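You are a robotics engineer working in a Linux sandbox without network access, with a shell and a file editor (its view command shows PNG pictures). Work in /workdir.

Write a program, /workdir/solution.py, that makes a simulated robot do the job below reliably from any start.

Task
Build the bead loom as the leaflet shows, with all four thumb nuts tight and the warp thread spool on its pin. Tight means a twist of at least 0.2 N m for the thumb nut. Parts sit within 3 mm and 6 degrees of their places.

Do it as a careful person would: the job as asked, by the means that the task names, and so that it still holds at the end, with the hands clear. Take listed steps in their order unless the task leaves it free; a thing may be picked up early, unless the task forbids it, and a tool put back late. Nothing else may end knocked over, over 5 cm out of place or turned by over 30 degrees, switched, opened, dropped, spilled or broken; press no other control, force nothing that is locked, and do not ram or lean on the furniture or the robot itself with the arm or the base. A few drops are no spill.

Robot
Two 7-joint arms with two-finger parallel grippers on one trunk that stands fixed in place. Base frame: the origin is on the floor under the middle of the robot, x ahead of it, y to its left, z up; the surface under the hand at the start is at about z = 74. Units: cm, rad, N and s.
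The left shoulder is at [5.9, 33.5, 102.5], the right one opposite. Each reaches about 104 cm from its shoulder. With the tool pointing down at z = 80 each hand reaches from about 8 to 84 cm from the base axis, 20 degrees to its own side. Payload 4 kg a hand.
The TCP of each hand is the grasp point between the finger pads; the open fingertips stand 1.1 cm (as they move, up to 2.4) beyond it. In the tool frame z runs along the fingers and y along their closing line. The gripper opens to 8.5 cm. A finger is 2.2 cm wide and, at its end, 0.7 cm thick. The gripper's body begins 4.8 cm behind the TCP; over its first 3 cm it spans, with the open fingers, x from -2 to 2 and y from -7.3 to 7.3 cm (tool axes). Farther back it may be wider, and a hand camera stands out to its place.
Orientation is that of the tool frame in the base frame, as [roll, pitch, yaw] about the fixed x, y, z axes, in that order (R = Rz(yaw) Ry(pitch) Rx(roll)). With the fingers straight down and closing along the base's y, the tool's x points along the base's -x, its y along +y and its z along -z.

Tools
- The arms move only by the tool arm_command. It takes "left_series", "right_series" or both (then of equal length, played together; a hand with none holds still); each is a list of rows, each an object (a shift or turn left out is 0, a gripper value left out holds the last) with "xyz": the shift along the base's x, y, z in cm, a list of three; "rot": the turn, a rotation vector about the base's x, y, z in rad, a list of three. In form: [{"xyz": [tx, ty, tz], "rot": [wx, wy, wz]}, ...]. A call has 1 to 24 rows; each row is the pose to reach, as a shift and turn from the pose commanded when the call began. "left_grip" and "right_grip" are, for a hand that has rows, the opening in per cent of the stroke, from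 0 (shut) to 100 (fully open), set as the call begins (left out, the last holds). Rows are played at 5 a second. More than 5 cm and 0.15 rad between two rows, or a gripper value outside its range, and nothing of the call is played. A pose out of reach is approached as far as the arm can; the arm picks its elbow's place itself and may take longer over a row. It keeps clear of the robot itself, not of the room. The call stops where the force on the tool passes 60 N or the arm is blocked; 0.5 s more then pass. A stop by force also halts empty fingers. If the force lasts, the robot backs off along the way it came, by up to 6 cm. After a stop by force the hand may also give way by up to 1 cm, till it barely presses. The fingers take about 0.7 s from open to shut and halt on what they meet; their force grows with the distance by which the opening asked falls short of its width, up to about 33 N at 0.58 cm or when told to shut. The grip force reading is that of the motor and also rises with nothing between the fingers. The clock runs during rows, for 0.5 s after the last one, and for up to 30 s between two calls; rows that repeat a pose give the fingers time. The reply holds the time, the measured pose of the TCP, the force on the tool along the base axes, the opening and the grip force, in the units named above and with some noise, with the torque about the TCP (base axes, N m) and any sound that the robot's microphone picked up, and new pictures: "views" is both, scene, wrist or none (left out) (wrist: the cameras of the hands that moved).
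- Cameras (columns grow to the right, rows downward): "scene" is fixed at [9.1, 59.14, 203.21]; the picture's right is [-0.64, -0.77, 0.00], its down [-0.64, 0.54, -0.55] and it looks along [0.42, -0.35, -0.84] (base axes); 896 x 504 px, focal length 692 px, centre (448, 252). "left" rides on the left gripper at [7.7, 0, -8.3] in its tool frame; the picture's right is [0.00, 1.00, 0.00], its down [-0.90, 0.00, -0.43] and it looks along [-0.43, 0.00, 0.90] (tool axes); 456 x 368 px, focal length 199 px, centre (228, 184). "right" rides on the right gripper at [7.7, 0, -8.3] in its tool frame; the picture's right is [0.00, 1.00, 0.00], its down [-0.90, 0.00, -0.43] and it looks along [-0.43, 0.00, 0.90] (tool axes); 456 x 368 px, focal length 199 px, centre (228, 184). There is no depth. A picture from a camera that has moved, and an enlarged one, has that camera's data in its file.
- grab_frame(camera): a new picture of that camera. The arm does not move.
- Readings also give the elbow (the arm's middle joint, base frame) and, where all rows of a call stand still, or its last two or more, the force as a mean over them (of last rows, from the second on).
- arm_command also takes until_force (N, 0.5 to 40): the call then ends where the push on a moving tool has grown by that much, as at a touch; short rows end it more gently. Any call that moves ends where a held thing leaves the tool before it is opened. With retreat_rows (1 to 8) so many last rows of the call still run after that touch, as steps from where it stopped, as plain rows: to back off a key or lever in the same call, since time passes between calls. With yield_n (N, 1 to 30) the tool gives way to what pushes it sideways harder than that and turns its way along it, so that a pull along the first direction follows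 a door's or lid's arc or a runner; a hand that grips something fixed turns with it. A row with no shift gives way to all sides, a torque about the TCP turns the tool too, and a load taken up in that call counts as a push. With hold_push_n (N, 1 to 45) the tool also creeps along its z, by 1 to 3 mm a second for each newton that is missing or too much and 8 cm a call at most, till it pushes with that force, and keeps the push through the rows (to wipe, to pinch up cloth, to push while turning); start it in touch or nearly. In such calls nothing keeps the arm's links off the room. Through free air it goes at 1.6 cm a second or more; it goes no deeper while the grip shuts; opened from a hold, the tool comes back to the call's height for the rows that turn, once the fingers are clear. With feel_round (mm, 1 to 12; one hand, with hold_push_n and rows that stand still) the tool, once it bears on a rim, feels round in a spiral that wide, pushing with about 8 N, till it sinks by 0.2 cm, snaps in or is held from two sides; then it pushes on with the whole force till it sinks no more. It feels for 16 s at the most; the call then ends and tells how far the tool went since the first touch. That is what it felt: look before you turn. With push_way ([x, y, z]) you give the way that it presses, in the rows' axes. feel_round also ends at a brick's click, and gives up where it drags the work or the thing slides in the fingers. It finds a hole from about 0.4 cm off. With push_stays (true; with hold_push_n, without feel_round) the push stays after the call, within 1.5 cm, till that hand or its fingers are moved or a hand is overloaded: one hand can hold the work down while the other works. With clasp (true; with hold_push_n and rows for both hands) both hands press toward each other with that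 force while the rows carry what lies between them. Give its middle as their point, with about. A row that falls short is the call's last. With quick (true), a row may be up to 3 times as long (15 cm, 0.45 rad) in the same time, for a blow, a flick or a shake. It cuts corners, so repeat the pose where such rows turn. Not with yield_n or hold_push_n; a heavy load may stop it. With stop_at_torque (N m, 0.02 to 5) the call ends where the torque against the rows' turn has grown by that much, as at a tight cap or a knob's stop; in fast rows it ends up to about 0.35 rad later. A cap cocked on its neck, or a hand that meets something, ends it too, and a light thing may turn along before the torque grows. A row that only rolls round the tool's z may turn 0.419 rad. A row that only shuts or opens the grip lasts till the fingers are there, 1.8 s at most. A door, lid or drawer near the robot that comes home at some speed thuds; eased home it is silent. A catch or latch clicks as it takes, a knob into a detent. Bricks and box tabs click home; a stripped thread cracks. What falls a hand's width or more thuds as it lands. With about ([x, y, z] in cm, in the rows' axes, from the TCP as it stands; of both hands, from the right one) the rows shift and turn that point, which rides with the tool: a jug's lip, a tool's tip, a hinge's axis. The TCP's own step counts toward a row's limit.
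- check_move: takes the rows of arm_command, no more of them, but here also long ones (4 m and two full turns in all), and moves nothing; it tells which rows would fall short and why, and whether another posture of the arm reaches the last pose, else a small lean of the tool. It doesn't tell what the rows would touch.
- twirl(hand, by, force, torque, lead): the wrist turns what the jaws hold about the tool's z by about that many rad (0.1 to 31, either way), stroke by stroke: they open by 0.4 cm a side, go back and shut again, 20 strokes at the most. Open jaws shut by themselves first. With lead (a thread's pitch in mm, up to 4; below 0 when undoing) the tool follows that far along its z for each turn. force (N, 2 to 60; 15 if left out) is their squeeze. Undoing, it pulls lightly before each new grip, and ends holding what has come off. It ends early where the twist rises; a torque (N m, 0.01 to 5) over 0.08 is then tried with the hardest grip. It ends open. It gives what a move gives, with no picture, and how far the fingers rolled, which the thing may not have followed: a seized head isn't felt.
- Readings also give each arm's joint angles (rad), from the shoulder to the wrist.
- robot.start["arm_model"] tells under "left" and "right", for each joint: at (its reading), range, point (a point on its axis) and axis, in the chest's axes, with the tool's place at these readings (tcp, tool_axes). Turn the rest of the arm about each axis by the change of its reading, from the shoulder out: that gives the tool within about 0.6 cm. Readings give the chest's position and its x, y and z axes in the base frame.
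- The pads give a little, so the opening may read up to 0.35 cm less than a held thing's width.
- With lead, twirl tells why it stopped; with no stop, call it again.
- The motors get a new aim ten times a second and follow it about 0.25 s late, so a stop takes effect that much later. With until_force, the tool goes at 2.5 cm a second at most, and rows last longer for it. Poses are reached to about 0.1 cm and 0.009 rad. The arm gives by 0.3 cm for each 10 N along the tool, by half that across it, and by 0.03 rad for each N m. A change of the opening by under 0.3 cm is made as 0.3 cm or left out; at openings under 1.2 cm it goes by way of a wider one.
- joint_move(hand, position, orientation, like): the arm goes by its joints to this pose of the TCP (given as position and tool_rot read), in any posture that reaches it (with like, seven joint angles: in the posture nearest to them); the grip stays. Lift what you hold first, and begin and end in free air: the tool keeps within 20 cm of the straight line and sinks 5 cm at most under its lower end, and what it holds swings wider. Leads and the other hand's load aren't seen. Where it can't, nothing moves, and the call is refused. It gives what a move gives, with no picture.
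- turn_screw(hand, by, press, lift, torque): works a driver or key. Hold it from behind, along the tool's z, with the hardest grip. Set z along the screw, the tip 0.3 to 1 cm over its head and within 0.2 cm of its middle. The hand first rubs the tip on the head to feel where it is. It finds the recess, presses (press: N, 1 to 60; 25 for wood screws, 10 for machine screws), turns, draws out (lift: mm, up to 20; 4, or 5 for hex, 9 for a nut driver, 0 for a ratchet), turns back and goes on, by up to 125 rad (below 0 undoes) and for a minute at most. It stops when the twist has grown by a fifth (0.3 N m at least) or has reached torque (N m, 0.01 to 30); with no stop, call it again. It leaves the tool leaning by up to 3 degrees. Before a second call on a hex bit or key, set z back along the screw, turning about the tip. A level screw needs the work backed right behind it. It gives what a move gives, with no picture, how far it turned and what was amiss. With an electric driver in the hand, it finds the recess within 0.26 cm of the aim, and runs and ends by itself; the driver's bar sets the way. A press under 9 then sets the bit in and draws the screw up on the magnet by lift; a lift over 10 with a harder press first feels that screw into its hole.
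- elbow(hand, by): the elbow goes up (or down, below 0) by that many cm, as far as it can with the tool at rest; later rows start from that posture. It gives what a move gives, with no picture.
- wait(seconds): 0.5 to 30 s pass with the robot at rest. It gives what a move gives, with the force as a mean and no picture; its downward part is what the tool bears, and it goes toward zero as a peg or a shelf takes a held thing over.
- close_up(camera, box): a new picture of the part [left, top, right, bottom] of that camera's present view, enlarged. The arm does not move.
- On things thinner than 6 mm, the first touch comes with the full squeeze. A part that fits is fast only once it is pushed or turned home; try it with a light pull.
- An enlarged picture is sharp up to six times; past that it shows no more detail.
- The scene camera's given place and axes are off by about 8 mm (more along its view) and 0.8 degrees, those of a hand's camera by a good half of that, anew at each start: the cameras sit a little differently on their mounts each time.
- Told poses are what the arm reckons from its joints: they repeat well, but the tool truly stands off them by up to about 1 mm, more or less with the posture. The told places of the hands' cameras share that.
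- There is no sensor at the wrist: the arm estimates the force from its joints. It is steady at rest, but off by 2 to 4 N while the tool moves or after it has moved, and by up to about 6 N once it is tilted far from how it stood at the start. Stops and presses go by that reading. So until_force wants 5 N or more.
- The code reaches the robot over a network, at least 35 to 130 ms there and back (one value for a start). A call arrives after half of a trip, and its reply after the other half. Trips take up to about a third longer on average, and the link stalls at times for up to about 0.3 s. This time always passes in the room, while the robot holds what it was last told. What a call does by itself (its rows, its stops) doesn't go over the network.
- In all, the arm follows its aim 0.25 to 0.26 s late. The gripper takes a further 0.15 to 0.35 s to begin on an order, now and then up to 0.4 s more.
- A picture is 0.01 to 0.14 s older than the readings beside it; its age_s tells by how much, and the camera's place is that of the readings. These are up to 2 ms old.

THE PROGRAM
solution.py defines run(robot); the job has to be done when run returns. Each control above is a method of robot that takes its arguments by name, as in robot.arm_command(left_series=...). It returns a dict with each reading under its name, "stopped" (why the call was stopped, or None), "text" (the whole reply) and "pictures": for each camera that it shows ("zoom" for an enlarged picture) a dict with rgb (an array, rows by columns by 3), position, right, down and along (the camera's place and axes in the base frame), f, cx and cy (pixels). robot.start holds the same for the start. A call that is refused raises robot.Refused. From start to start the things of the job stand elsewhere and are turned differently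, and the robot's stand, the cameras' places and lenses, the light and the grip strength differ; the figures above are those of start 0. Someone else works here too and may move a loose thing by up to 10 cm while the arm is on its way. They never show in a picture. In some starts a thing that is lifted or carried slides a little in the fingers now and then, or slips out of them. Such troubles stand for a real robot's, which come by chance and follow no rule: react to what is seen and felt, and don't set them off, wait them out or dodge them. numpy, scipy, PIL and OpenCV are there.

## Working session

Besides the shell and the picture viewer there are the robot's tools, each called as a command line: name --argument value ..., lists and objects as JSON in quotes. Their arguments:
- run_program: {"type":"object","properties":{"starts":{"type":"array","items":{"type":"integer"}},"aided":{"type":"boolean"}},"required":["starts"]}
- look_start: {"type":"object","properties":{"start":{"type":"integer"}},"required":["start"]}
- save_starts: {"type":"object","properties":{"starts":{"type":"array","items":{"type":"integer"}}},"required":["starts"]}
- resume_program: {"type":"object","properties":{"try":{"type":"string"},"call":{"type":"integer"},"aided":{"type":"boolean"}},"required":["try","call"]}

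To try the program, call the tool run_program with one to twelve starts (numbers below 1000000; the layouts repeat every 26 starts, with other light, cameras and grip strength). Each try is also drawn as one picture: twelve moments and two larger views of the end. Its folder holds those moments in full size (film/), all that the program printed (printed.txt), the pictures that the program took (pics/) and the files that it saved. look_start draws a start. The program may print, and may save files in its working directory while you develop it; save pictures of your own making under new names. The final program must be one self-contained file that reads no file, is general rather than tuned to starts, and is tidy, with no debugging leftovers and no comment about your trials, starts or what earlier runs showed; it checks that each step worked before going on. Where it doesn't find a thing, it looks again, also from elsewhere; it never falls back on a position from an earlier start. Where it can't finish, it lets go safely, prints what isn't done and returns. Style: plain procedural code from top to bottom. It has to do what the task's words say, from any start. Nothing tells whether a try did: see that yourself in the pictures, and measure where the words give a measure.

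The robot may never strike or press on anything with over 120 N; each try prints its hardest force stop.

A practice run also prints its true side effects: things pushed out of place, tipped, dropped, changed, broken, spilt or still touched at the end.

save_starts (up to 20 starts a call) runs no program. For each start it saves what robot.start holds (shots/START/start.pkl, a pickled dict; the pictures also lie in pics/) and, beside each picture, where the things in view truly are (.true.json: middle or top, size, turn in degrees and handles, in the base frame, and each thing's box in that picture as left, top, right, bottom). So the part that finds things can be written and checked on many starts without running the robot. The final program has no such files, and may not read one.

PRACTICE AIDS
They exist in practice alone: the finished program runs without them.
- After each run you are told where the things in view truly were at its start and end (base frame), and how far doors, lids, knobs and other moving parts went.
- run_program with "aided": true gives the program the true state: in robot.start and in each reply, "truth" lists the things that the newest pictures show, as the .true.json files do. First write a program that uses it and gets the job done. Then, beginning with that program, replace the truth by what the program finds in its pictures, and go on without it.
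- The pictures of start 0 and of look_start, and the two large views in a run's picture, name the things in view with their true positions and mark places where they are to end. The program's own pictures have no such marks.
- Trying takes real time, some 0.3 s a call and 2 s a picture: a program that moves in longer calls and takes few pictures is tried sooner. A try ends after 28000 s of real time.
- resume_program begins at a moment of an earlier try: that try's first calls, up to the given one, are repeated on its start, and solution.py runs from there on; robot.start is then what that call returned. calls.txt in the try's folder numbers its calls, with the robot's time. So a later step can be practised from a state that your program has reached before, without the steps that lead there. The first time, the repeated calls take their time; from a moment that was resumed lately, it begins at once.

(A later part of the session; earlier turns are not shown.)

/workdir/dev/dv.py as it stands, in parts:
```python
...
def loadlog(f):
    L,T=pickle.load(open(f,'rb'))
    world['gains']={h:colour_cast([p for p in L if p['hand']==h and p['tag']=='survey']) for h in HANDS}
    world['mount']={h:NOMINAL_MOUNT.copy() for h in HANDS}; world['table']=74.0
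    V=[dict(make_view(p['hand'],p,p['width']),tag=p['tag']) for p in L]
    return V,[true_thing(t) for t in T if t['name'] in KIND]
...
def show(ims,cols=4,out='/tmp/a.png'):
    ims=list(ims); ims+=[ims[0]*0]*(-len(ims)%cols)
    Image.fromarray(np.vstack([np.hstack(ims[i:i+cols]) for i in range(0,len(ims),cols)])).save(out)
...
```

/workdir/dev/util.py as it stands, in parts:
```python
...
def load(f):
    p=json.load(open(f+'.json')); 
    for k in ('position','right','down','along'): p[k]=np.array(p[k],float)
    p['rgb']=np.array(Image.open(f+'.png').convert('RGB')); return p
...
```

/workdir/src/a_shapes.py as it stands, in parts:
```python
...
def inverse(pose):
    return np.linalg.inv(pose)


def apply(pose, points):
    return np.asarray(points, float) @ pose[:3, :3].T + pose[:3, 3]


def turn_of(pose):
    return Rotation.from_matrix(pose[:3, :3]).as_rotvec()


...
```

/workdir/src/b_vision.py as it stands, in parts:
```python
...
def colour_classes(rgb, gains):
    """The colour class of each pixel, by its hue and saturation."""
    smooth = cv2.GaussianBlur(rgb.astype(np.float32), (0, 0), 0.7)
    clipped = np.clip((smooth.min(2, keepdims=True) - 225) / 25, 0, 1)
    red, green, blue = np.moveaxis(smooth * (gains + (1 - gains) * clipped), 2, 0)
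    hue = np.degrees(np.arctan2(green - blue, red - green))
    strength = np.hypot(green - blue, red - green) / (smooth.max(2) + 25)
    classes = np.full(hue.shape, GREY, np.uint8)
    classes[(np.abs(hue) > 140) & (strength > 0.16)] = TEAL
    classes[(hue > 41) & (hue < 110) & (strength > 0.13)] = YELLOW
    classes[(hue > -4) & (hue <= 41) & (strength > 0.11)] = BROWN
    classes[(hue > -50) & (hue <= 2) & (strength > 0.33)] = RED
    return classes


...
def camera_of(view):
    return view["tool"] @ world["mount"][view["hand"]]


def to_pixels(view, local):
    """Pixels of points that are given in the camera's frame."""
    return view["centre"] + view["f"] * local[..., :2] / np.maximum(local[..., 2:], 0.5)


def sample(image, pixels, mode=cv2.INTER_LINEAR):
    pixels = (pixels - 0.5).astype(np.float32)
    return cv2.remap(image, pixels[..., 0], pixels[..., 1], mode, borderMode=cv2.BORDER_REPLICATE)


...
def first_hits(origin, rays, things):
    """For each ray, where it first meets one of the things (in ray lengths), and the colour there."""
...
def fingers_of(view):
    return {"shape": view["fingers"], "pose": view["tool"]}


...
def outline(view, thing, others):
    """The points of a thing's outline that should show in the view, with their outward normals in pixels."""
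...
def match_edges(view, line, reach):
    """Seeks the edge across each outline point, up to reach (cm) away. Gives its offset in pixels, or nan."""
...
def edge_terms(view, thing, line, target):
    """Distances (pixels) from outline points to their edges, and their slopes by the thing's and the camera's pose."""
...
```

```bash
cd /workdir && cat dev/e6.py && cat dev/e4.py && ls runs/009_start3 runs/009_start3/pics | head -80
```

```text
import numpy as np, pickle, time
from scipy.spatial.transform import Rotation as Rot
ST={}; LOG=[]
SH={'left':np.array([6,33,102.5]),'right':np.array([6,-33,102.5])}
def upd(r):
    for k,v in r.items():
        if k.startswith(('left_','right_')): ST[k]=v
    return r
def pose(h):
    return np.array(ST[h+'_position'],float), Rot.from_euler('xyz',ST[h+'_tool_rot']).as_matrix()
def att(psi,lean=(0,0,0)):
    c,s=np.cos(psi),np.sin(psi)
    return Rot.from_rotvec(lean).as_matrix()@np.array([[c,s,0],[s,-c,0],[0,0,-1.]])
def tilted(psi,t): return att(psi,t*np.array([np.sin(psi),-np.cos(psi),0]))
def split(R,near):
    a=np.cross([0,0,-1],R[:,2]); n=np.linalg.norm(a)
    lean=a/n*np.arctan2(n,-R[2,2]) if n>1e-9 else np.zeros(3)
    x=Rot.from_rotvec(-lean).apply(R[:,0]); psi=np.arctan2(x[1],x[0])
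    return near+(psi-near+np.pi)%(2*np.pi)-np.pi,lean
def head(h,p,R):
    d=p-31*R[:,2]-SH[h]; return np.arctan2(d[1],d[0])
def move(robot,h,p,R,grip=None):
    p=np.array(p,float)
    while True:
        p0,R0=pose(h); q7=ST[h+'_joint angles'][6]*(1 if h=='right' else -1)
        a0,l0=split(R0,head(h,p0,R0)+q7); a1,l1=split(R,head(h,p,R))
        n=max(1,int(np.ceil(max(np.linalg.norm(p-p0)/4,(abs(a1-a0)+np.linalg.norm(l1-l0))/0.14))))
        m=min(n,21)
        rows=[{'xyz':list((p-p0)*k/n),'rot':list(Rot.from_matrix(att(a0+(a1-a0)*k/n,l0+(l1-l0)*k/n)@R0.T).as_rotvec())} for k in range(1,m+1)]
        a={h+'_series':rows}
        if grip is not None: a[h+'_grip']=grip
        r=upd(robot.arm_command(**a))
        if m==n or r['stopped']: break
    p1,R1=pose(h); e=np.linalg.norm(p1-p); er=Rot.from_matrix(R1@R.T).magnitude()
    if e>.25 or er>.02 or r['stopped']: print('move',h,np.round(p,1),'err %.2f %.3f'%(e,er),'reach %.1f'%np.linalg.norm(p-31*R[:,2]-SH[h]),r[h+'_joint angles'],r['stopped'])
def keep(h,pic,tag,r):
    LOG.append(dict(pic,hand=h,tag=tag,tool=pose(h),width=ST[h+'_width'],truth=r.get('truth')))
def snap(robot,h,tag):
    r=robot.grab_frame(camera=h); keep(h,r['pictures'][h],tag,r)

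def zoomat(robot,h,box,tag):
    r=robot.close_up(camera=h,box=box); keep(h,r['pictures']['zoom'],tag,r)
def fitlean(h,p,psi,lim=72):
    hd=np.arctan2(*(np.array(p)-SH[h])[1::-1]); lean=0
    while lean<.9 and np.linalg.norm(p-31*att(psi,lean*np.array([np.sin(hd),-np.cos(hd),0]))[:,2]-SH[h])>lim: lean+=.03
    return att(psi,lean*np.array([np.sin(hd),-np.cos(hd),0]))
def run(robot):
    upd(robot.start); T=list(robot.start['truth'])
    for h in SH: keep(h,robot.start['pictures'][h],'survey',robot.start)
    for h,s in (('left',1),('right',-1)):
        upd(robot.joint_move(hand=h,position=[50,s*38,105],orientation=[np.pi,0,0],like=[-.2,.4,-.2,1.4,.1,1.35,0]))
    for h,s in (('left',1),('right',-1)):
        snap(robot,h,'survey')
        move(robot,h,[62,s*40,107],tilted(0,.4)); snap(robot,h,'survey')
        move(robot,h,[56,s*8,107],tilted(-s*.3,.4)); snap(robot,h,'survey')
        move(robot,h,[44,s*8,104],tilted(-s*.3,-.1)); snap(robot,h,'survey')
        move(robot,h,[48,s*25,104],tilted(s*1.3,.2)); snap(robot,h,'survey')
        move(robot,h,[50,s*42,104],tilted(0,0))
    for p in LOG: T+=p['truth'] or []
    b=np.array([t for t in T if t['name']=='loom base'][0]['centre'])
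    for h,s in (('left',1),('right',-1)):
        for d,z,psi,t in (((-4,s*2),90,-s*1.57,0),((-4,s*12),88,-s*2.4,0),((-6,s*2),90,s*1.2,.2),((-4,s*12),87,0,.4)):
            p=np.array([b[0]+d[0],b[1]+d[1],z]); R=tilted(psi,t)
            while np.linalg.norm(p-31*R[:,2]-SH[h])>71: p[:2]+=(SH[h]-p)[:2]*.01
            move(robot,h,p,R); snap(robot,h,'calib')
        for t in {(t['name'],tuple(t['centre'])):t for t in T}.values():
            c=np.array(t['centre'])
            if t['name'] in('loom base','loom leaflet') or (c[1]>3)!=(h=='left'): continue
            psi=np.radians(t['yaw']+(90 if t['size'][1]>t['size'][0] else 0)); hd=np.arctan2(*(c-SH[h])[1::-1])
            if abs(t['size'][0]-t['size'][1])<.1: psi=hd
            psi=hd+(psi-hd+np.pi/2)%np.pi-np.pi/2
            p=np.array([c[0],c[1],87.])
            move(robot,h,p,fitlean(h,p,psi),grip=100); snap(robot,h,'near '+t['name'])
            if t['size'][0]<20: zoomat(robot,h,[114,60,342,244],'zoom '+t['name'])
        zoomat(robot,h,[104,150,352,350],'fingers')
        zoomat(robot,h,[104,200,204,280],'finger')
        move(robot,h,[50,s*42,104],tilted(0,0))
    for p in LOG: T+=p['truth'] or []
    T=list({(t['name'],tuple(t['centre'])):t for t in T}.values())
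    print([(t['centre'],t['yaw']) for t in T if 'leaflet' in t['name']])
    pickle.dump((LOG,T),open('log.pkl','wb'))
import numpy as np, pickle, time
from scipy.spatial.transform import Rotation as Rot
ST={}; LOG=[]
SH={'left':np.array([6,33,102.5]),'right':np.array([6,-33,102.5])}
def upd(r):
    for k,v in r.items():
        if k.startswith(('left_','right_')): ST[k]=v
    return r
def pose(h):
    return np.array(ST[h+'_position'],float), Rot.from_euler('xyz',ST[h+'_tool_rot']).as_matrix()
def att(psi,lean=(0,0,0)):
    c,s=np.cos(psi),np.sin(psi)
    return Rot.from_rotvec(lean).as_matrix()@np.array([[c,s,0],[s,-c,0],[0,0,-1.]])
def tilted(psi,t): return att(psi,t*np.array([np.sin(psi),-np.cos(psi),0]))
def split(R,near):
    a=np.cross([0,0,-1],R[:,2]); n=np.linalg.norm(a)
    lean=a/n*np.arctan2(n,-R[2,2]) if n>1e-9 else np.zeros(3)
    x=Rot.from_rotvec(-lean).apply(R[:,0]); psi=np.arctan2(x[1],x[0])
    return near+(psi-near+np.pi)%(2*np.pi)-np.pi,lean
def head(h,p,R):
    d=p-31*R[:,2]-SH[h]; return np.arctan2(d[1],d[0])
def move(robot,h,p,R,grip=None):
    p=np.array(p,float)
    while True:
        p0,R0=pose(h); q7=ST[h+'_joint angles'][6]*(1 if h=='right' else -1)
        a0,l0=split(R0,head(h,p0,R0)+q7); a1,l1=split(R,head(h,p,R))
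        n=max(1,int(np.ceil(max(np.linalg.norm(p-p0)/4,(abs(a1-a0)+np.linalg.norm(l1-l0))/0.14))))
        m=min(n,21)
        rows=[{'xyz':list((p-p0)*k/n),'rot':list(Rot.from_matrix(att(a0+(a1-a0)*k/n,l0+(l1-l0)*k/n)@R0.T).as_rotvec())} for k in range(1,m+1)]
        a={h+'_series':rows}
        if grip is not None: a[h+'_grip']=grip
        r=upd(robot.arm_command(**a))
        if m==n or r['stopped']: break
    p1,R1=pose(h); e=np.linalg.norm(p1-p); er=Rot.from_matrix(R1@R.T).magnitude()
    if e>.25 or er>.02 or r['stopped']: print('move',h,np.round(p,1),'err %.2f %.3f'%(e,er),'reach %.1f'%np.linalg.norm(p-31*R[:,2]-SH[h]),r[h+'_joint angles'],r['stopped'])
def keep(h,pic,tag,r):
    LOG.append(dict(pic,hand=h,tag=tag,tool=pose(h),width=ST[h+'_width'],truth=r.get('truth')))
def snap(robot,h,tag):
    r=robot.grab_frame(camera=h); keep(h,r['pictures'][h],tag,r)
def run(robot):
    upd(robot.start); T=list(robot.start['truth'])
    for h in SH: keep(h,robot.start['pictures'][h],'survey',robot.start)
    for h,s in (('left',1),('right',-1)):
        move(robot,h,[45,s*32,105],tilted(-s*np.pi/2,0)); snap(robot,h,'survey')
        move(robot,h,[38,s*32,105],tilted(0,0)); snap(robot,h,'survey')
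        move(robot,h,[56,s*36,105],tilted(0,.35)); snap(robot,h,'survey')
        move(robot,h,[54,s*8,105],tilted(-s*.3,.35)); snap(robot,h,'survey')
        move(robot,h,[40,s*45,105],tilted(0,0))
    for p in LOG: T+=p['truth'] or []
    T=list({(t['name'],tuple(t['centre'])):t for t in T}.values())
    print([t for t in T if 'leaflet' in t['name']])
    b=np.array([t for t in T if t['name']=='loom base'][0]['centre'])
    for h,s in (('left',1),('right',-1)):
        for d,z,psi,t in (((-8,0),100,0,.45),((-8,s*2),92,-s*1.57,0),((-12,0),100,-s*2.6,0),((-6,s*2),92,s*1.2,.2),((-5,s*12),87,0,.3)):
            move(robot,h,[b[0]+d[0],b[1]+d[1],z],tilted(psi,t)); snap(robot,h,'calib')
        for t in T:
            c=np.array(t['centre'])
            if t['name'] in('loom base','loom leaflet') or (c[1]>3)!=(h=='left'): continue
            psi=np.radians(t['yaw']+(90 if t['size'][1]>t['size'][0] else 0)); hd=np.arctan2(*(c-SH[h])[1::-1])
            if abs(t['size'][0]-t['size'][1])<.1: psi=hd
            psi=hd+(psi-hd+np.pi/2)%np.pi-np.pi/2
            p=np.array([c[0],c[1],87.]); lean=0
            while np.linalg.norm(p-31*att(psi,lean*np.array([np.sin(hd),-np.cos(hd),0]))[:,2]-SH[h])>72: lean+=.03
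            R=att(psi,lean*np.array([np.sin(hd),-np.cos(hd),0]))
            p=p-R[:,2]*0
            move(robot,h,p,R,grip=55); snap(robot,h,'near '+t['name'])
            if t['size'][0]<20:
                r=robot.close_up(camera=h,box=[137,60,319,207]); keep(h,r['pictures']['zoom'],'zoom '+t['name'],r)
        move(robot,h,[40,s*45,105],tilted(0,0))
    pickle.dump((LOG,T),open('log.pkl','wb'))
runs/009_start3:
calls.txt
film
film.png
log.pkl
pics
printed.txt
solution.py

runs/009_start3/pics:
000_left.json
000_left.png
000_right.json
000_right.png
000_scene.json
000_scene.png
005_left.json
005_left.png
007_left.json
007_left.png
009_left.json
009_left.png
012_left.json
012_left.png
014_left.json
014_left.png
017_right.json
017_right.png
019_right.json
019_right.png
021_right.json
021_right.png
024_right.json
024_right.png
026_right.json
026_right.png
030_left.json
030_left.png
033_left.json
033_left.png
037_left.json
037_left.png
040_left.json
040_left.png
042_left.json
042_left.png
044_left.json
044_left.png
047_left.json
047_left.png
049_left.json
049_left.png
051_left.json
051_left.png
053_zoom.json
053_zoom.png
055_left.json
055_left.png
056_zoom.json
056_zoom.png
057_zoom.json
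057_zoom.png
058_zoom.json
058_zoom.png
062_right.json
062_right.png
065_right.json
065_right.png
069_right.json
069_right.png
071_right.json
071_right.png
074_right.json
074_right.png
075_zoom.json
075_zoom.png
077_right.json
077_right.png
078_zoom.json
078_zoom.png
```

View /workdir/start0/pics/000_scene.png

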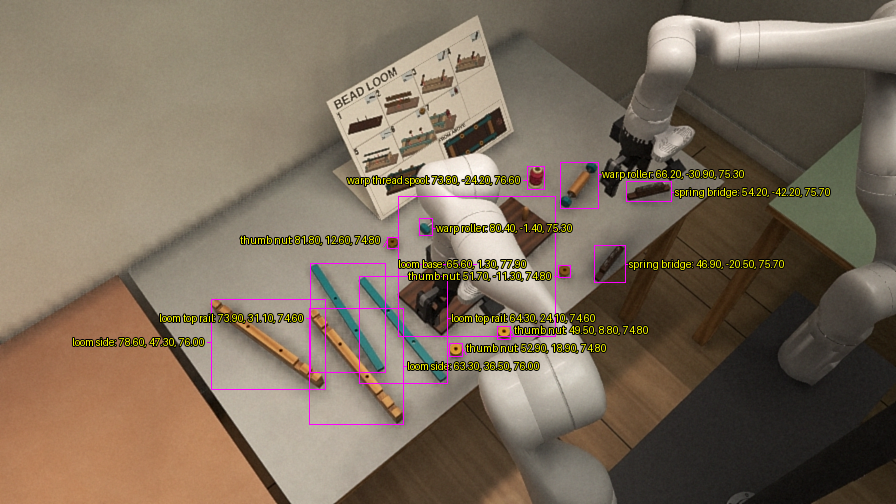

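```bash
cd /workdir && cat > dev/t1.py <<'E'
exec(open('/workdir/dev/dv.py').read())
ims=[]
for s in (3,6,8):
    V,T=loadlog(f'runs/009_start{s}/log.pkl')
    ims+=[v['rgb'].astype(np.uint8) for v in V if v['tag'].startswith('finger')]
show(ims,4)
E
python3 dev/t1.py
```

```text
(no output)
```

View /tmp/a.png

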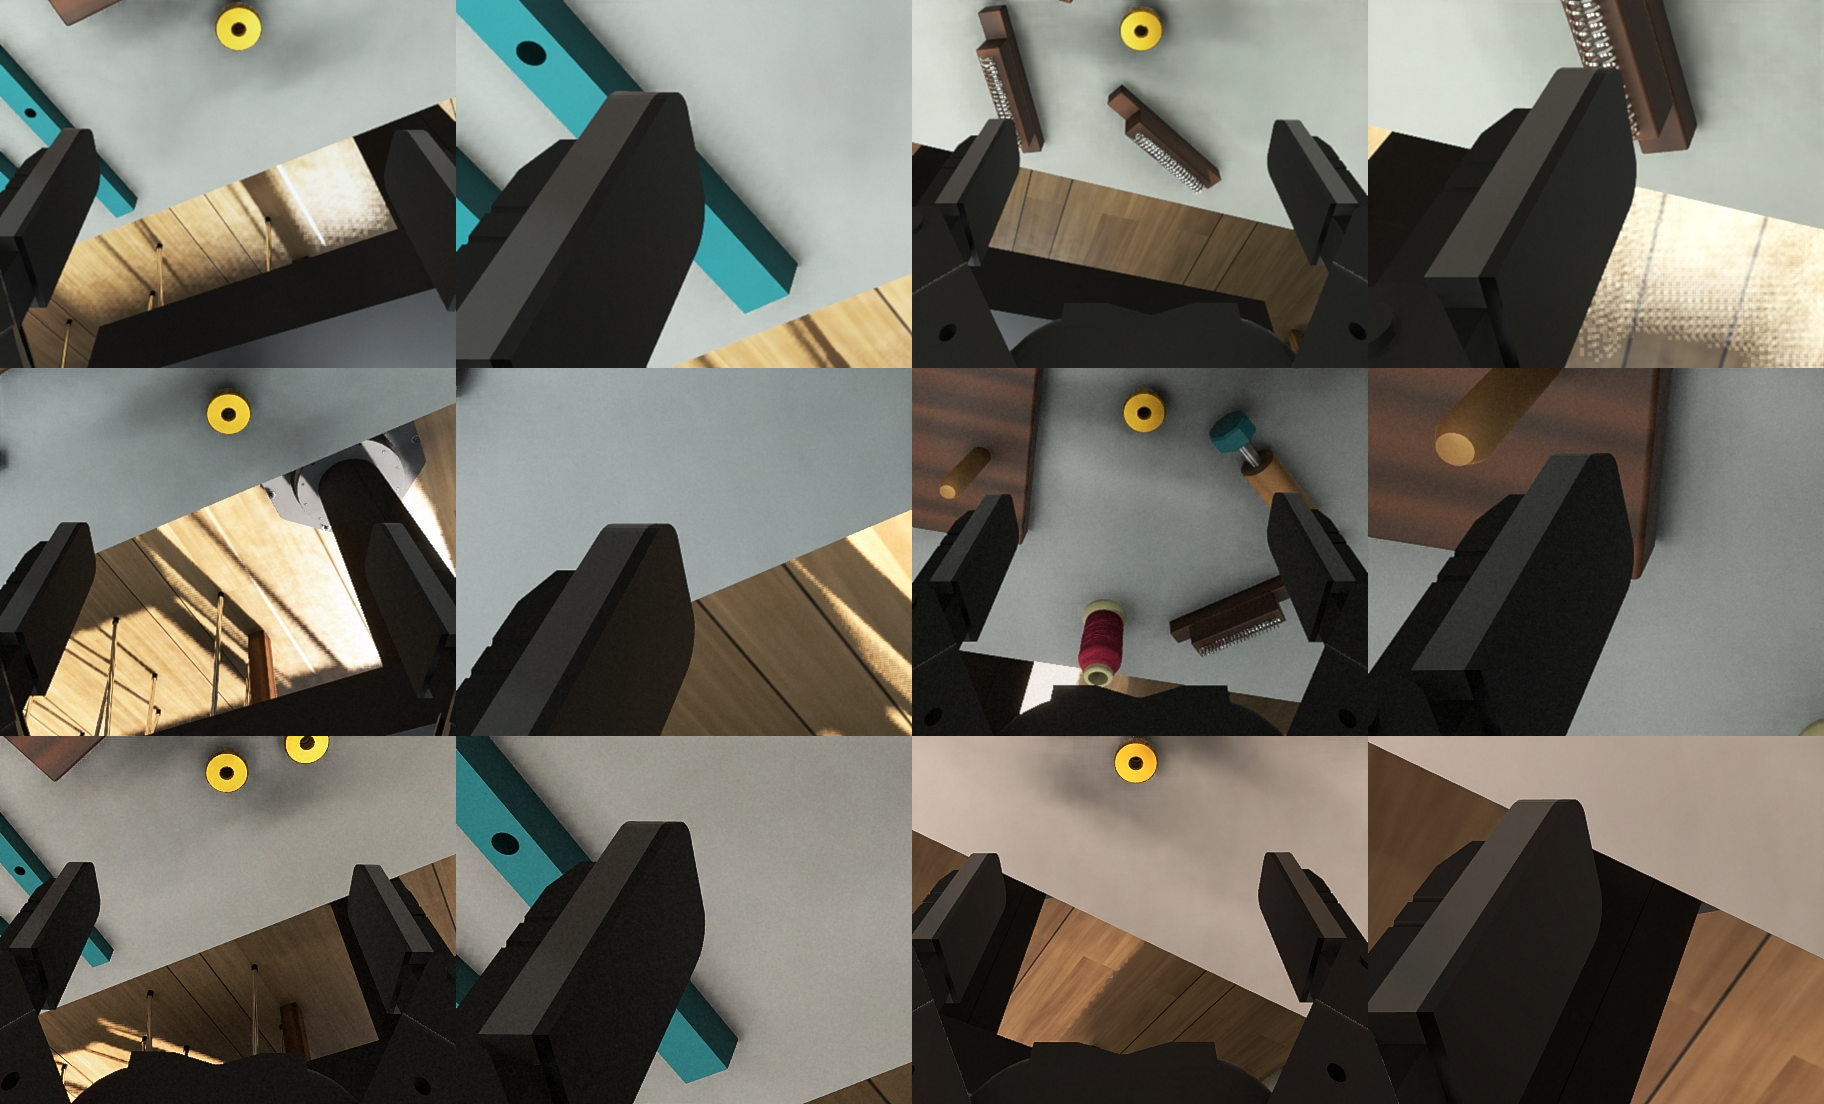

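```bash
cd /workdir && cat > dev/t2.py <<'E'
exec(open('/workdir/dev/dv.py').read())
ims=[]
for s in (3,6,8,12,13,25):
    V,T=loadlog(f'runs/009_start{s}/log.pkl')
    for k in ('spool','roller','bridge'):
        v=[v for v in V if v['tag'].startswith('zoom') and k in v['tag']]
        if v: ims.append(v[0]['rgb'].astype(np.uint8))
show(ims[:12],4)
E
python3 dev/t2.py
```

```text
(no output)
```

View /tmp/a.png

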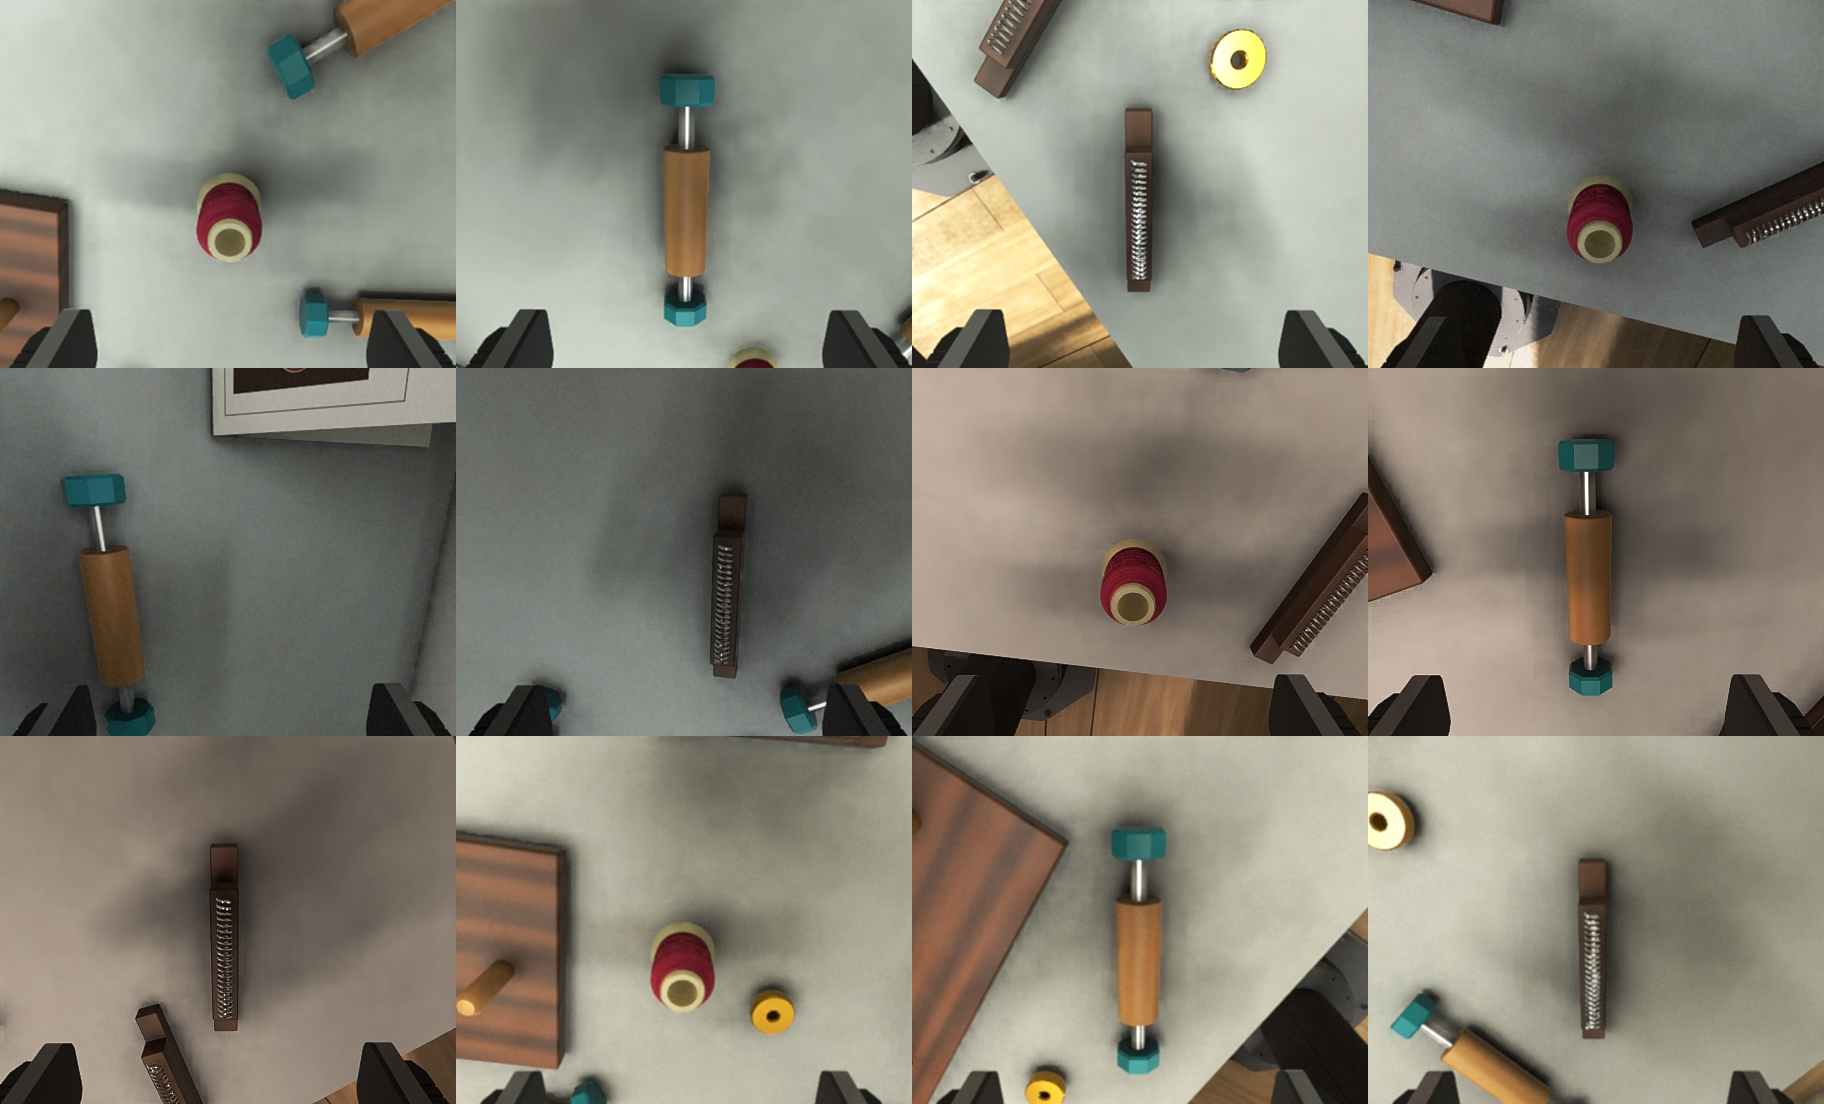

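```bash
cd /workdir && cat > dev/t3.py <<'E'
exec(open('/workdir/dev/dv.py').read())
import collections
LOGS=sorted(glob.glob('runs/00[79]_start*/log.pkl'))
out={}
S=collections.defaultdict(list)
for f in LOGS:
    V,T=loadlog(f)
    for h in HANDS:
        vs=[v for v in V if v['hand']==h and not v['tag'].startswith('finger')]
        fit(vs,T,(.04,.04,.01,1e-4,1e-4,.004),mount_freedom=(.6,.6,.6,.012,.012,.012))
        d=inverse(NOMINAL_MOUNT)@world['mount'][h]
        print(f[5:16],h,np.r_[d[:3,3],np.degrees(turn_of(d))])
        for v in vs[::2]:
            if v['tag'].startswith('zoom'): continue
            cam=camera_of(v); px=np.stack(np.meshgrid(np.arange(1,456,2)+.5,np.arange(1,368,2)+.5),-1)
            rays=np.c_[((px-v['centre'])/v['f']).reshape(-1,2),np.ones(px.size//2)]@cam[:3,:3].T
            lab=np.full(len(rays),-1); best=np.full(len(rays),np.inf); names=[]
            for t in T+[dict(fingers_of(v),kind='hand')]:
                dd,c=first_hits(cam[:3,3],rays,[t]); m=dd<best; best[m]=dd[m]
                lab[m]=(list(SHAPES)+['hand']).index(t['kind'])*10+c[m]
            P=cam[:3,3]+rays*((74-cam[2,3])/rays[:,2])[:,None]
            B=[t for t in T if t['kind']=='base'][0]['pose'][:3,3]
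            lab[(lab<0)&(rays[:,2]<0)&(np.abs(P[:,0]-B[0])<12)&(np.abs(P[:,1]-B[1])<35)]=99
            lab=lab.reshape(px.shape[:2]).astype(np.float32)
            ok=cv2.erode(lab,np.ones((3,3)))==cv2.dilate(lab,np.ones((3,3)))
            sm=cv2.GaussianBlur(v['rgb'],(0,0),.7)[1::2,1::2]; g=world['gains'][h]
            cl=np.clip((sm.min(2,keepdims=True)-225)/25,0,1); sm2=sm*(g+(1-g)*cl)
            ref=np.percentile(sm.mean(2)[:120],70)
            for k in np.unique(lab[ok]):
                if k<0: continue
                p=sm2[ok&(lab==k)]; p=p[np.random.permutation(len(p))[:150]]
                S[int(k)].append(np.c_[p,np.full(len(p),ref)])
    out[f]=(world['mount'].copy(),T)
pickle.dump((out,dict(S)),open('dev/fits.pkl','wb'))
E
time python3 dev/t3.py; cat > dev/t4.py <<'E'
exec(open('/workdir/dev/dv.py').read())
out,S=pickle.load(open('dev/fits.pkl','rb'))
for k in sorted(S):
    p=np.vstack(S[k]); r,g,b,ref=p.T
    hue=np.degrees(np.arctan2(g-b,r-g)); hue=np.where(hue<-90,hue+360,hue); st=np.hypot(g-b,r-g)/(p[:,:3].max(1)+25); li=p[:,:3].mean(1)/ref
    q=[1,5,25,50,75,95,99]
    print((list(SHAPES)+['hand','','table'])[k//10],k%10,len(p),'hue',np.percentile(hue,q).round(),'str',np.percentile(st,q).round(2),'li',np.percentile(li,q).round(2))
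E
python3 dev/t4.py
```

```text
007_start22 left [ 0.428  0.046  0.009  0.04  -0.328 -0.114]
007_start22 right [-0.069  0.361  0.037 -0.203  0.1   -0.176]
007_start4/ left [-0.402  0.408  0.015 -0.1   -0.21   0.038]
007_start4/ right [ 0.159 -0.42   0.314  0.321 -0.152  0.169]
007_start9/ left [-0.825  0.127 -0.09  -0.012 -0.237 -0.456]
007_start9/ right [-0.147 -0.15  -0.554 -0.052 -0.259 -0.052]
009_start12 left [ 0.151  0.426 -0.2   -0.224 -0.279 -0.273]
009_start12 right [ 0.066 -0.654 -0.772 -0.631  0.113 -0.04 ]
009_start13 left [ 0.168 -0.049 -0.382 -0.314 -0.13   0.348]
009_start13 right [ 0.258  0.281 -0.093  0.132 -0.209  0.662]
009_start25 left [ 0.012  0.824 -0.161  0.422 -0.216  0.219]
009_start25 right [ 0.092  0.135  0.585  0.065 -0.532 -0.262]
009_start3/ left [-0.377  0.336  1.     0.068 -0.377 -0.197]
009_start3/ right [-0.308  0.209 -0.593 -0.275  0.628 -0.232]
009_start6/ left [-0.058 -0.585  0.409  0.073 -0.106 -0.211]
009_start6/ right [ 0.156 -0.057 -0.472 -0.654 -0.874  0.351]
009_start8/ left [ 0.167  0.017 -0.574  0.057 -0.245 -0.496]
009_start8/ right [ 0.309  0.37  -0.291 -0.15  -0.12   0.167]
base 0 2232 hue [-82. -38.  21.  26.  33.  93. 260.] str [0.   0.01 0.03 0.09 0.23 0.3  0.33] li [0.18 0.22 0.34 0.5  0.67 1.15 1.52]
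base 2 1694 hue [18. 21. 37. 41. 44. 53. 61.] str [0.16 0.19 0.31 0.34 0.36 0.39 0.4 ] li [0.24 0.29 0.39 0.47 0.6  0.92 1.06]
base 3 23021 hue [15. 17. 20. 23. 25. 30. 35.] str [0.11 0.15 0.21 0.24 0.28 0.32 0.35] li [0.17 0.24 0.43 0.5  0.57 0.68 0.74]
side 2 10288 hue [36. 39. 44. 47. 50. 60. 88.] str [0.21 0.24 0.27 0.29 0.32 0.35 0.38] li [0.23 0.28 0.36 0.43 0.78 0.99 1.08]
rail 1 15327 hue [182. 184. 186. 187. 188. 189. 190.] str [0.27 0.34 0.43 0.49 0.54 0.58 0.6 ] li [0.19 0.22 0.4  0.7  0.76 0.84 0.88]
roller 0 1112 hue [-89. -85. -36.  24.  70. 259. 269.] str [0.   0.01 0.02 0.03 0.04 0.07 0.11] li [0.39 0.45 0.63 0.88 1.12 1.45 1.6 ]
roller 1 8818 hue [178. 182. 185. 187. 187. 189. 190.] str [0.18 0.28 0.4  0.46 0.52 0.58 0.6 ] li [0.16 0.23 0.36 0.5  0.59 0.76 0.89]
roller 2 10924 hue [37. 39. 42. 45. 50. 61. 73.] str [0.23 0.28 0.33 0.35 0.36 0.38 0.39] li [0.29 0.41 0.6  0.74 0.83 0.94 1.01]
bridge 0 2561 hue [-85. -66.  13.  32.  44.  61. 220.] str [0.01 0.02 0.04 0.06 0.08 0.11 0.14] li [0.27 0.34 0.48 0.6  0.76 1.03 1.23]
bridge 3 10152 hue [15. 19. 23. 26. 29. 34. 39.] str [0.09 0.12 0.16 0.19 0.22 0.27 0.31] li [0.12 0.14 0.2  0.25 0.34 0.48 0.61]
nut 2 14816 hue [ 14.  50.  60.  68.  82.  93. 113.] str [0.   0.04 0.38 0.47 0.51 0.55 0.58] li [0.13 0.28 0.49 0.8  1.09 1.35 1.44]
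spool 2 2672 hue [  3.  39.  68.  71.  74.  80. 110.] str [0.03 0.08 0.16 0.22 0.27 0.29 0.44] li [0.36 0.42 0.51 0.66 0.95 1.23 1.31]
spool 4 7347 hue [-12. -12. -11. -10.  -9.  27.  75.] str [0.17 0.25 0.56 0.6  0.64 0.67 0.68] li [0.17 0.2  0.27 0.34 0.44 0.6  0.99]
hand 5 27150 hue [-75. -15.  35.  50.  72. 157. 256.] str [0.   0.01 0.03 0.04 0.06 0.24 0.32] li [0.03 0.06 0.13 0.17 0.26 1.02 1.27]
table 9 26843 hue [-87. -77. -12.  92. 184. 258. 268.] str [0.   0.   0.   0.01 0.01 0.02 0.03] li [0.59 0.76 0.95 1.03 1.1  1.21 1.28]
real	1m50.562s
user	2m1.054s
sys	0m1.099s
```

```bash
cd /workdir && python3 - <<'E'
import re
s=open('src/b_vision.py').read()
a=s.index("    classes[(np.abs(hue) > 140)"); b=s.index("    return classes")
s=s[:a]+'''    classes[(np.abs(hue) > 140) & (strength > 0.14)] = TEAL
    classes[(hue > 35.5) & (hue < 115) & (strength > 0.13)] = YELLOW
    classes[(hue > 0) & (hue <= 35.5) & (strength > 0.09)] = BROWN
    classes[(hue > -50) & (hue <= 4) & (strength > 0.3)] = RED
'''+s[b:]
open('src/b_vision.py','w').write(s)
E
cat > dev/t5.py <<'E'
exec(open('/workdir/dev/dv.py').read())
# zoom vs normal pixel convention
for f in sorted(glob.glob('runs/009_start*/log.pkl'))[:3]:
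    V,T=loadlog(f); R=[]
    for a,b in zip(V,V[1:]):
        if a['tag'].startswith('near') and b['tag'].startswith('zoom'):
            k=b['f']/a['f']; px=np.stack(np.meshgrid(np.arange(456)+.5,np.arange(368)+.5),-1)
            w=sample(a['rgb'],(px-b['centre'])/k+a['centre'],cv2.INTER_CUBIC).mean(2)
            z=cv2.GaussianBlur(b['rgb'].mean(2),(0,0),1.2)
            M=np.eye(2,3,dtype=np.float32); _,M=cv2.findTransformECC(z,w,M,cv2.MOTION_AFFINE)
            R.append(np.r_[M@[228,184,1]-[228,184],M[0,0],M[1,1],k,a['f'],a['centre'],b['centre']])
    print(np.array(R)[[0,1,-1]])
E
python3 dev/t5.py
```

```text
[[ -0.097   0.174   1.001   1.001   2.001 199.    228.    184.    228.    248.   ]
 [  0.268   0.058   1.002   1.001   2.001 199.    228.    184.    228.    248.   ]
 [ -0.646  -0.232   1.001   1.003   2.001 199.    228.    184.    228.    248.   ]]
[[  1.389  -0.245   1.005   1.01    2.001 199.    228.    184.    228.    248.   ]
 [ -1.173   0.247   1.007   1.006   2.001 199.    228.    184.    228.    248.   ]
 [ -0.587   0.113   0.999   0.998   2.001 199.    228.    184.    228.    248.   ]]
[[  0.435   0.688   1.      0.997   2.001 199.    228.    184.    228.    248.   ]
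 [  0.64   -0.052   1.002   1.002   2.001 199.    228.    184.    228.    248.   ]
 [  0.087  -0.253   1.001   1.003   2.001 199.    228.    184.    228.    248.   ]]
```

```bash
cd /workdir && cat > dev/t5.py <<'E'
exec(open('/workdir/dev/dv.py').read())
for f in sorted(glob.glob('runs/009_start*/log.pkl'))[:4]:
    V,T=loadlog(f); R=[]; L,_=pickle.load(open(f,'rb'))
    for a,b,la,lb in zip(V,V[1:],L,L[1:]):
        if a['tag'].startswith('near') and b['tag'].startswith('zoom'):
            px=np.stack(np.meshgrid(np.arange(456)+.5,np.arange(368)+.5),-1)
            cb,ca=camera_of(b),camera_of(a)
            rays=np.concatenate([(px-b['centre'])/b['f'],np.ones((368,456,1))],2)@cb[:3,:3].T
            P=cb[:3,3]+rays*((75-cb[2,3])/rays[...,2:])
            w=sample(a['rgb'],to_pixels(a,apply(inverse(ca),P)),cv2.INTER_CUBIC).mean(2)
            z=cv2.GaussianBlur(b['rgb'].mean(2),(0,0),1.2)
            mask=np.zeros((368,456),np.uint8); mask[20:290,20:-20]=1
            M=np.eye(2,3,dtype=np.float32); _,M=cv2.findTransformECC(z,w,M,cv2.MOTION_TRANSLATION,(3,50,1e-5),mask)
            d=inverse(ca)@cb
            R.append(np.r_[M[:,2],d[:3,3],np.degrees(turn_of(d)),la.get('age_s',-1),lb.get('age_s',-1)])
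    print(np.array(R))
print(la.keys())
E
python3 dev/t5.py; cat runs/009_start3/pics/053_zoom.json; cat runs/009_start3/pics/051_left.json
```

```text
[[ 0.575  0.114 -0.045  0.003  0.001  0.001  0.048 -0.027  0.044  0.031]
 [ 0.177  0.597 -0.003 -0.017  0.003  0.001  0.028 -0.016  0.019  0.03 ]
 [ 0.598  0.348 -0.015 -0.016  0.003 -0.008  0.018  0.041  0.046  0.047]
 [ 0.092  0.308 -0.01  -0.004  0.009  0.005  0.04  -0.03   0.032  0.042]
 [-0.176 -0.015  0.007  0.036  0.018 -0.023 -0.013  0.044  0.031  0.018]
 [ 0.078  0.08   0.01   0.01  -0.017 -0.003  0.009 -0.013  0.045  0.022]
 [-0.308  0.139  0.022  0.002  0.001  0.002 -0.04   0.008  0.033  0.043]
 [-0.059 -0.535 -0.04   0.002 -0.01   0.009  0.042 -0.011  0.045  0.022]
 [-0.762  0.199  0.     0.004 -0.02   0.081 -0.027  0.     0.036  0.046]]
[[ 1.844 -0.499 -0.022 -0.012  0.028 -0.02   0.04  -0.008  0.112  0.089]
 [-1.669  0.218  0.037 -0.03   0.019 -0.052 -0.036  0.019  0.11   0.107]
 [-0.279  1.321 -0.     0.     0.     0.036  0.034  0.044  0.111  0.098]
 [ 1.723  0.058 -0.    -0.009  0.039 -0.04   0.045 -0.011  0.109  0.106]
 [-0.096 -0.008 -0.009  0.006  0.014 -0.003  0.004 -0.001  0.093  0.113]
 [ 0.916  0.379  0.03   0.005  0.013 -0.005 -0.012  0.023  0.11   0.097]
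 [ 0.088  0.115  0.01   0.002  0.001 -0.002 -0.003 -0.004  0.103  0.113]
 [ 0.172 -0.431  0.     0.004 -0.009 -0.002 -0.003 -0.001  0.108  0.095]
 [-1.639  0.637  0.019  0.036 -0.061  0.125  0.01   0.034  0.101  0.088]]
[[ 0.697  0.833 -0.016  0.019 -0.002  0.051  0.024 -0.003  0.049  0.048]
 [ 0.242 -0.075  0.01  -0.002 -0.001  0.008  0.036 -0.018  0.027  0.026]
 [ 0.053 -0.05  -0.014 -0.007  0.008 -0.021  0.026 -0.018  0.021  0.044]
 [ 0.079  0.195 -0.     0.    -0.     0.002 -0.003  0.002  0.049  0.048]
 [ 0.18  -0.108 -0.008  0.01  -0.006  0.005 -0.001 -0.007  0.038  0.028]
 [ 0.092  0.102  0.     0.    -0.    -0.    -0.005  0.002  0.043  0.033]
 [-0.103  0.043  0.    -0.     0.    -0.025  0.005 -0.028  0.034  0.033]
 [-0.254 -0.059 -0.022  0.003  0.002 -0.021 -0.037 -0.023  0.039  0.038]
 [ 0.046 -0.14  -0.022  0.007 -0.008  0.019  0.039 -0.007  0.052  0.041]]
[[ 0.146 -0.075 -0.003 -0.004 -0.013  0.01  -0.001 -0.001  0.106  0.103]
 [ 0.535 -1.303 -0.005 -0.012  0.005 -0.048  0.03   0.009  0.123  0.121]
 [ 0.749  0.15  -0.012  0.044 -0.056  0.088 -0.045 -0.043  0.125  0.133]
 [ 0.043  0.159  0.017 -0.013  0.005 -0.006 -0.061  0.02   0.13   0.127]
 [ 0.085 -0.554  0.01   0.001  0.     0.003  0.015 -0.038  0.128  0.126]
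 [-0.488 -0.177  0.009  0.004  0.002 -0.002 -0.045  0.042  0.112  0.109]
 [ 0.607 -1.292 -0.015  0.039  0.008  0.029  0.035 -0.016  0.122  0.13 ]
 [-2.499  0.123  0.04   0.027 -0.031  0.045 -0.031  0.016  0.13   0.127]
 [ 0.984  0.545 -0.026 -0.025  0.01  -0.065  0.032 -0.007  0.128  0.136]]
dict_keys(['position', 'right', 'down', 'along', 'f', 'cx', 'cy', 'age_s', 'rgb', 'hand', 'tag', 'tool', 'width', 'truth'])
{"position": [76.84, 6.76, 95.35], "right": [-0.3423, -0.9397, 0.0005], "down": [-0.848, 0.3091, 0.4305], "along": [-0.4047, 0.147, -0.9026], "f": 398.1, "cx": 228.0, "cy": 248.0, "age_s": 0.103}{"position": [76.83, 6.76, 95.34], "right": [-0.3423, -0.9397, 0.0005], "down": [-0.8479, 0.3091, 0.4307], "along": [-0.4048, 0.147, -0.9025], "f": 199.0, "cx": 228.0, "cy": 184.0, "age_s": 0.106}
```

```bash
cd /workdir && cat > dev/t6.py <<'E'
exec(open('/workdir/dev/dv.py').read())
import collections
out,S=pickle.load(open('dev/fits.pkl','rb'))
G=collections.defaultdict(list); RAD=[]
for f,(mount,T0) in out.items():
    V,T=loadlog(f); world['mount']=mount
    for t,t0 in zip(T,T0): t['pose']=t0['pose']
    for h in HANDS:
        vs=[v for v in V if v['hand']==h and not v['tag'].startswith(('finger','survey'))]
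        fit(vs,T,(.04,.04,.002,1e-4,1e-4,.004),reaches=(.3,),mount_freedom=(.6,.6,.6,.012,.012,.012))
        for v in vs:
            for t in T:
                l=outline(v,t,T); fo=match_edges(v,l,.3)
                if len(fo)==0: continue
                miss,by,_=edge_terms(v,t,l,l['pixels']+fo[:,None]*l['normal'])
                E=t['shape']['edges']; idx={tuple(e[:3].round(4)):e for e in E}
                for p,m,b,sc,rim_,px,nn in zip(l['points'],miss,by,l['scale'],l['is_rim'],l['pixels'],l['normal']):
                    if not np.isfinite(m) or sc<6: continue
                    if t['kind'] in('base','side','rail') and not rim_: RAD.append(np.r_[m,(px-v['centre'])/v['f'],nn,v['f']])
                    e=idx[tuple(p.round(4))]; k=t['kind']
                    if k=='base' and abs(p[0]+18)<1 and abs(p[1])<1: k='pin'; p=p-(-18,0,0)
                    if rim_ and k in('side','rail'): k+='rim'; p=p-(np.sign(p[0])*4.5,0,0)
                    if k in('nut','spool','pin') or rim_:
                        r=np.hypot(*p[:2]); key=(k,'along' if abs(e[5])>.1 else 'ring r%.1f z%.1f'%(r,p[2]),int(e[12]),round(p[2]) if abs(e[5])>.1 else 0); J=[b[:2]@p[:2]/r,b[2]]
                    elif k=='roller':
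                        r=np.hypot(*p[1:]); key=(k,'along' if abs(e[3])>.5 else 'ring x%.1f'%abs(p[0]),int(e[12])); J=[b[1:3]@p[1:]/r,b[0]*np.sign(p[0])]
                    else:
                        ax=np.argmax(np.abs(e[3:6])); o=[i for i in range(3) if i!=ax]; q=np.abs(p) if k!='base' else np.array([p[0],abs(p[1]),p[2]])
                        key=(k,' '.join('%s%.1f'%('xyz'[i],q[i]) for i in o)); J=[b[i]*(np.sign(p[i]) if i<2 else 1) for i in o]
                    G[key].append(np.r_[m,J,sc])
for k in sorted(G,key=str):
    a=np.array(G[k]); 
    if len(a)<80: continue
    w=1/np.hypot(1,.07*a[:,3])
    for _ in range(4):
        x=np.linalg.solve((a[:,1:3].T*w**2)@a[:,1:3]+np.eye(2)*200,(a[:,1:3].T*w**2)@a[:,0]); w=1/np.hypot(1,.07*a[:,3])/(1+((a[:,0]-a[:,1:3]@x)/(.1*a[:,3]))**2)
    print(k,len(a),x.round(2),'med %.2f'%np.median(a[:,0]/a[:,3]))
a=np.array(RAD); r2=(a[:,1:3]**2).sum(1); rad=(a[:,1:3]*a[:,3:5]).sum(1)*a[:,5]
J=np.c_[rad,rad*r2,np.ones(len(a))]; w=np.ones(len(a))
for _ in range(4):
    x=np.linalg.lstsq(J*w[:,None],a[:,0]*w,rcond=None)[0]; w=1/(1+(a[:,0]-J@x)**2)
print('scale,k1,bias',x.round(4))
E
time python3 dev/t6.py
```

```text
('base', 'x-21.1 y6.6') 303 [-0.02 -0.07] med -0.06
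('base', 'x-21.1 z0.0') 1440 [-0.    0.34] med -0.11
('base', 'x-21.1 z1.8') 1947 [ 0.03 -0.06] med -0.01
('base', 'x15.4 y6.6') 309 [-0.08 -0.04] med -0.09
('base', 'x15.4 z0.0') 807 [-0.08  0.25] med -0.21
('base', 'x15.4 z1.8') 2142 [ 0.03 -0.07] med -0.00
('base', 'y6.6 z0.0') 5625 [-0.03  0.42] med -0.10
('base', 'y6.6 z1.8') 14269 [-0.01 -0.06] med -0.03
('bridge', 'x3.5 y0.7') 610 [ 0.03 -0.03] med -0.01
('bridge', 'x3.5 z3.0') 130 [ 0.03 -0.13] med -0.02
('bridge', 'x5.3 y0.7') 632 [-0.04 -0.04] med -0.05
('bridge', 'x5.3 z0.0') 578 [-0.01  0.1 ] med -0.04
('bridge', 'x5.3 z1.2') 475 [-0.01 -0.07] med -0.05
('bridge', 'y0.7 z0.0') 3225 [-0.02  0.08] med -0.06
('bridge', 'y0.7 z1.2') 3554 [ 0.04 -0.15] med 0.02
('bridge', 'y0.7 z3.0') 1842 [-0.01 -0.24] med -0.02
('nut', 'along', 2, 1) 1792 [-0.03 -0.  ] med -0.03
('nut', 'along', 2, 2) 139 [-0. -0.] med -0.00
('nut', 'ring r0.8 z0.0', 2, 0) 2358 [0.2  0.23] med 0.06
('nut', 'ring r1.2 z1.6', 2, 0) 452 [-0.01  0.01] med 0.00
('nut', 'ring r1.3 z0.5', 2, 0) 3988 [-0.08 -0.03] med -0.07
('nut', 'ring r1.3 z1.5', 2, 0) 10121 [-0.02  0.02] med -0.01
('pin', 'along', 2, 2) 194 [ 0.09 -0.  ] med 0.09
('pin', 'along', 2, 3) 394 [0.09 0.  ] med 0.09
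('pin', 'along', 2, 4) 306 [ 0.1 -0. ] med 0.11
('pin', 'along', 2, 5) 392 [0.1 0. ] med 0.11
('pin', 'ring r0.5 z1.8', 2, 0) 679 [ 0.03 -0.  ] med 0.01
('pin', 'ring r0.5 z5.6', 2, 0) 596 [0.09 0.17] med 0.16
('rail', 'x14.5 y0.8') 559 [-0.02 -0.02] med -0.03
('rail', 'x14.5 z0.0') 150 [-0.03  0.  ] med -0.03
('rail', 'x14.5 z1.2') 579 [-0.01 -0.  ] med -0.01
('rail', 'y0.8 z0.0') 8956 [-0.01  0.02] med -0.03
('rail', 'y0.8 z1.2') 10993 [ 0.   -0.03] med -0.01
('railrim', 'ring r0.4 z1.2', 1, 0) 4408 [-0.05 -0.  ] med 0.05
('roller', 'along', 1) 1980 [-0.03  0.  ] med -0.04
('roller', 'along', 2) 4460 [0.09 0.  ] med 0.10
('roller', 'ring x3.5', 2) 1873 [ 0.07 -0.02] med 0.02
('roller', 'ring x5.5', 1) 1829 [-0.13  0.12] med -0.16
('roller', 'ring x6.9', 1) 2175 [-0.12 -0.03] med -0.08
('side', 'x10.0 y0.8') 316 [-0.   -0.02] med -0.01
('side', 'x12.0 y0.8') 126 [0.01 0.04] med 0.04
('side', 'x13.0 y0.8') 301 [ 0.01 -0.01] med -0.01
('side', 'x14.5 y0.8') 861 [-0.01 -0.03] med -0.02
('side', 'x14.5 z2.8') 159 [0.04 0.06] med 0.07
('side', 'x14.5 z4.0') 297 [ 0.01 -0.02] med -0.00
('side', 'x8.4 y0.8') 114 [ 0. -0.] med 0.00
('side', 'x8.4 z4.0') 146 [ 0.01 -0.09] med -0.04
('side', 'y0.8 z0.0') 5248 [-0.01  0.03] med -0.02
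('side', 'y0.8 z2.8') 3757 [ 0.05 -0.07] med 0.05
('side', 'y0.8 z3.1') 300 [ 0.01 -0.05] med 0.00
('side', 'y0.8 z4.0') 5320 [ 0.01 -0.04] med -0.01
('siderim', 'ring r0.4 z4.0', 2, 0) 2396 [-0.04 -0.02] med 0.04
('spool', 'along', 2, 5) 312 [ 0.03 -0.  ] med 0.02
('spool', 'along', 4, 1) 590 [-0.1 -0. ] med -0.11
('spool', 'along', 4, 2) 423 [-0.01 -0.  ] med -0.02
('spool', 'along', 4, 3) 408 [0.04 0.  ] med 0.04
('spool', 'along', 4, 4) 401 [0.07 0.  ] med 0.06
('spool', 'ring r1.0 z4.4', 2, 0) 626 [0.02 0.35] med -0.12
('spool', 'ring r1.0 z5.2', 2, 0) 748 [ 0.06 -0.24] med -0.05
('spool', 'ring r1.5 z4.4', 4, 0) 297 [ 0.04 -0.21] med -0.01
('spool', 'ring r1.7 z0.4', 4, 0) 563 [-0.2   0.19] med -0.24
('spool', 'ring r1.8 z0.0', 2, 0) 1542 [0.   0.05] med -0.01
scale,k1,bias [ 0.001 -0.001 -0.197]
real	1m10.478s
user	1m9.432s
sys	0m1.152s
```

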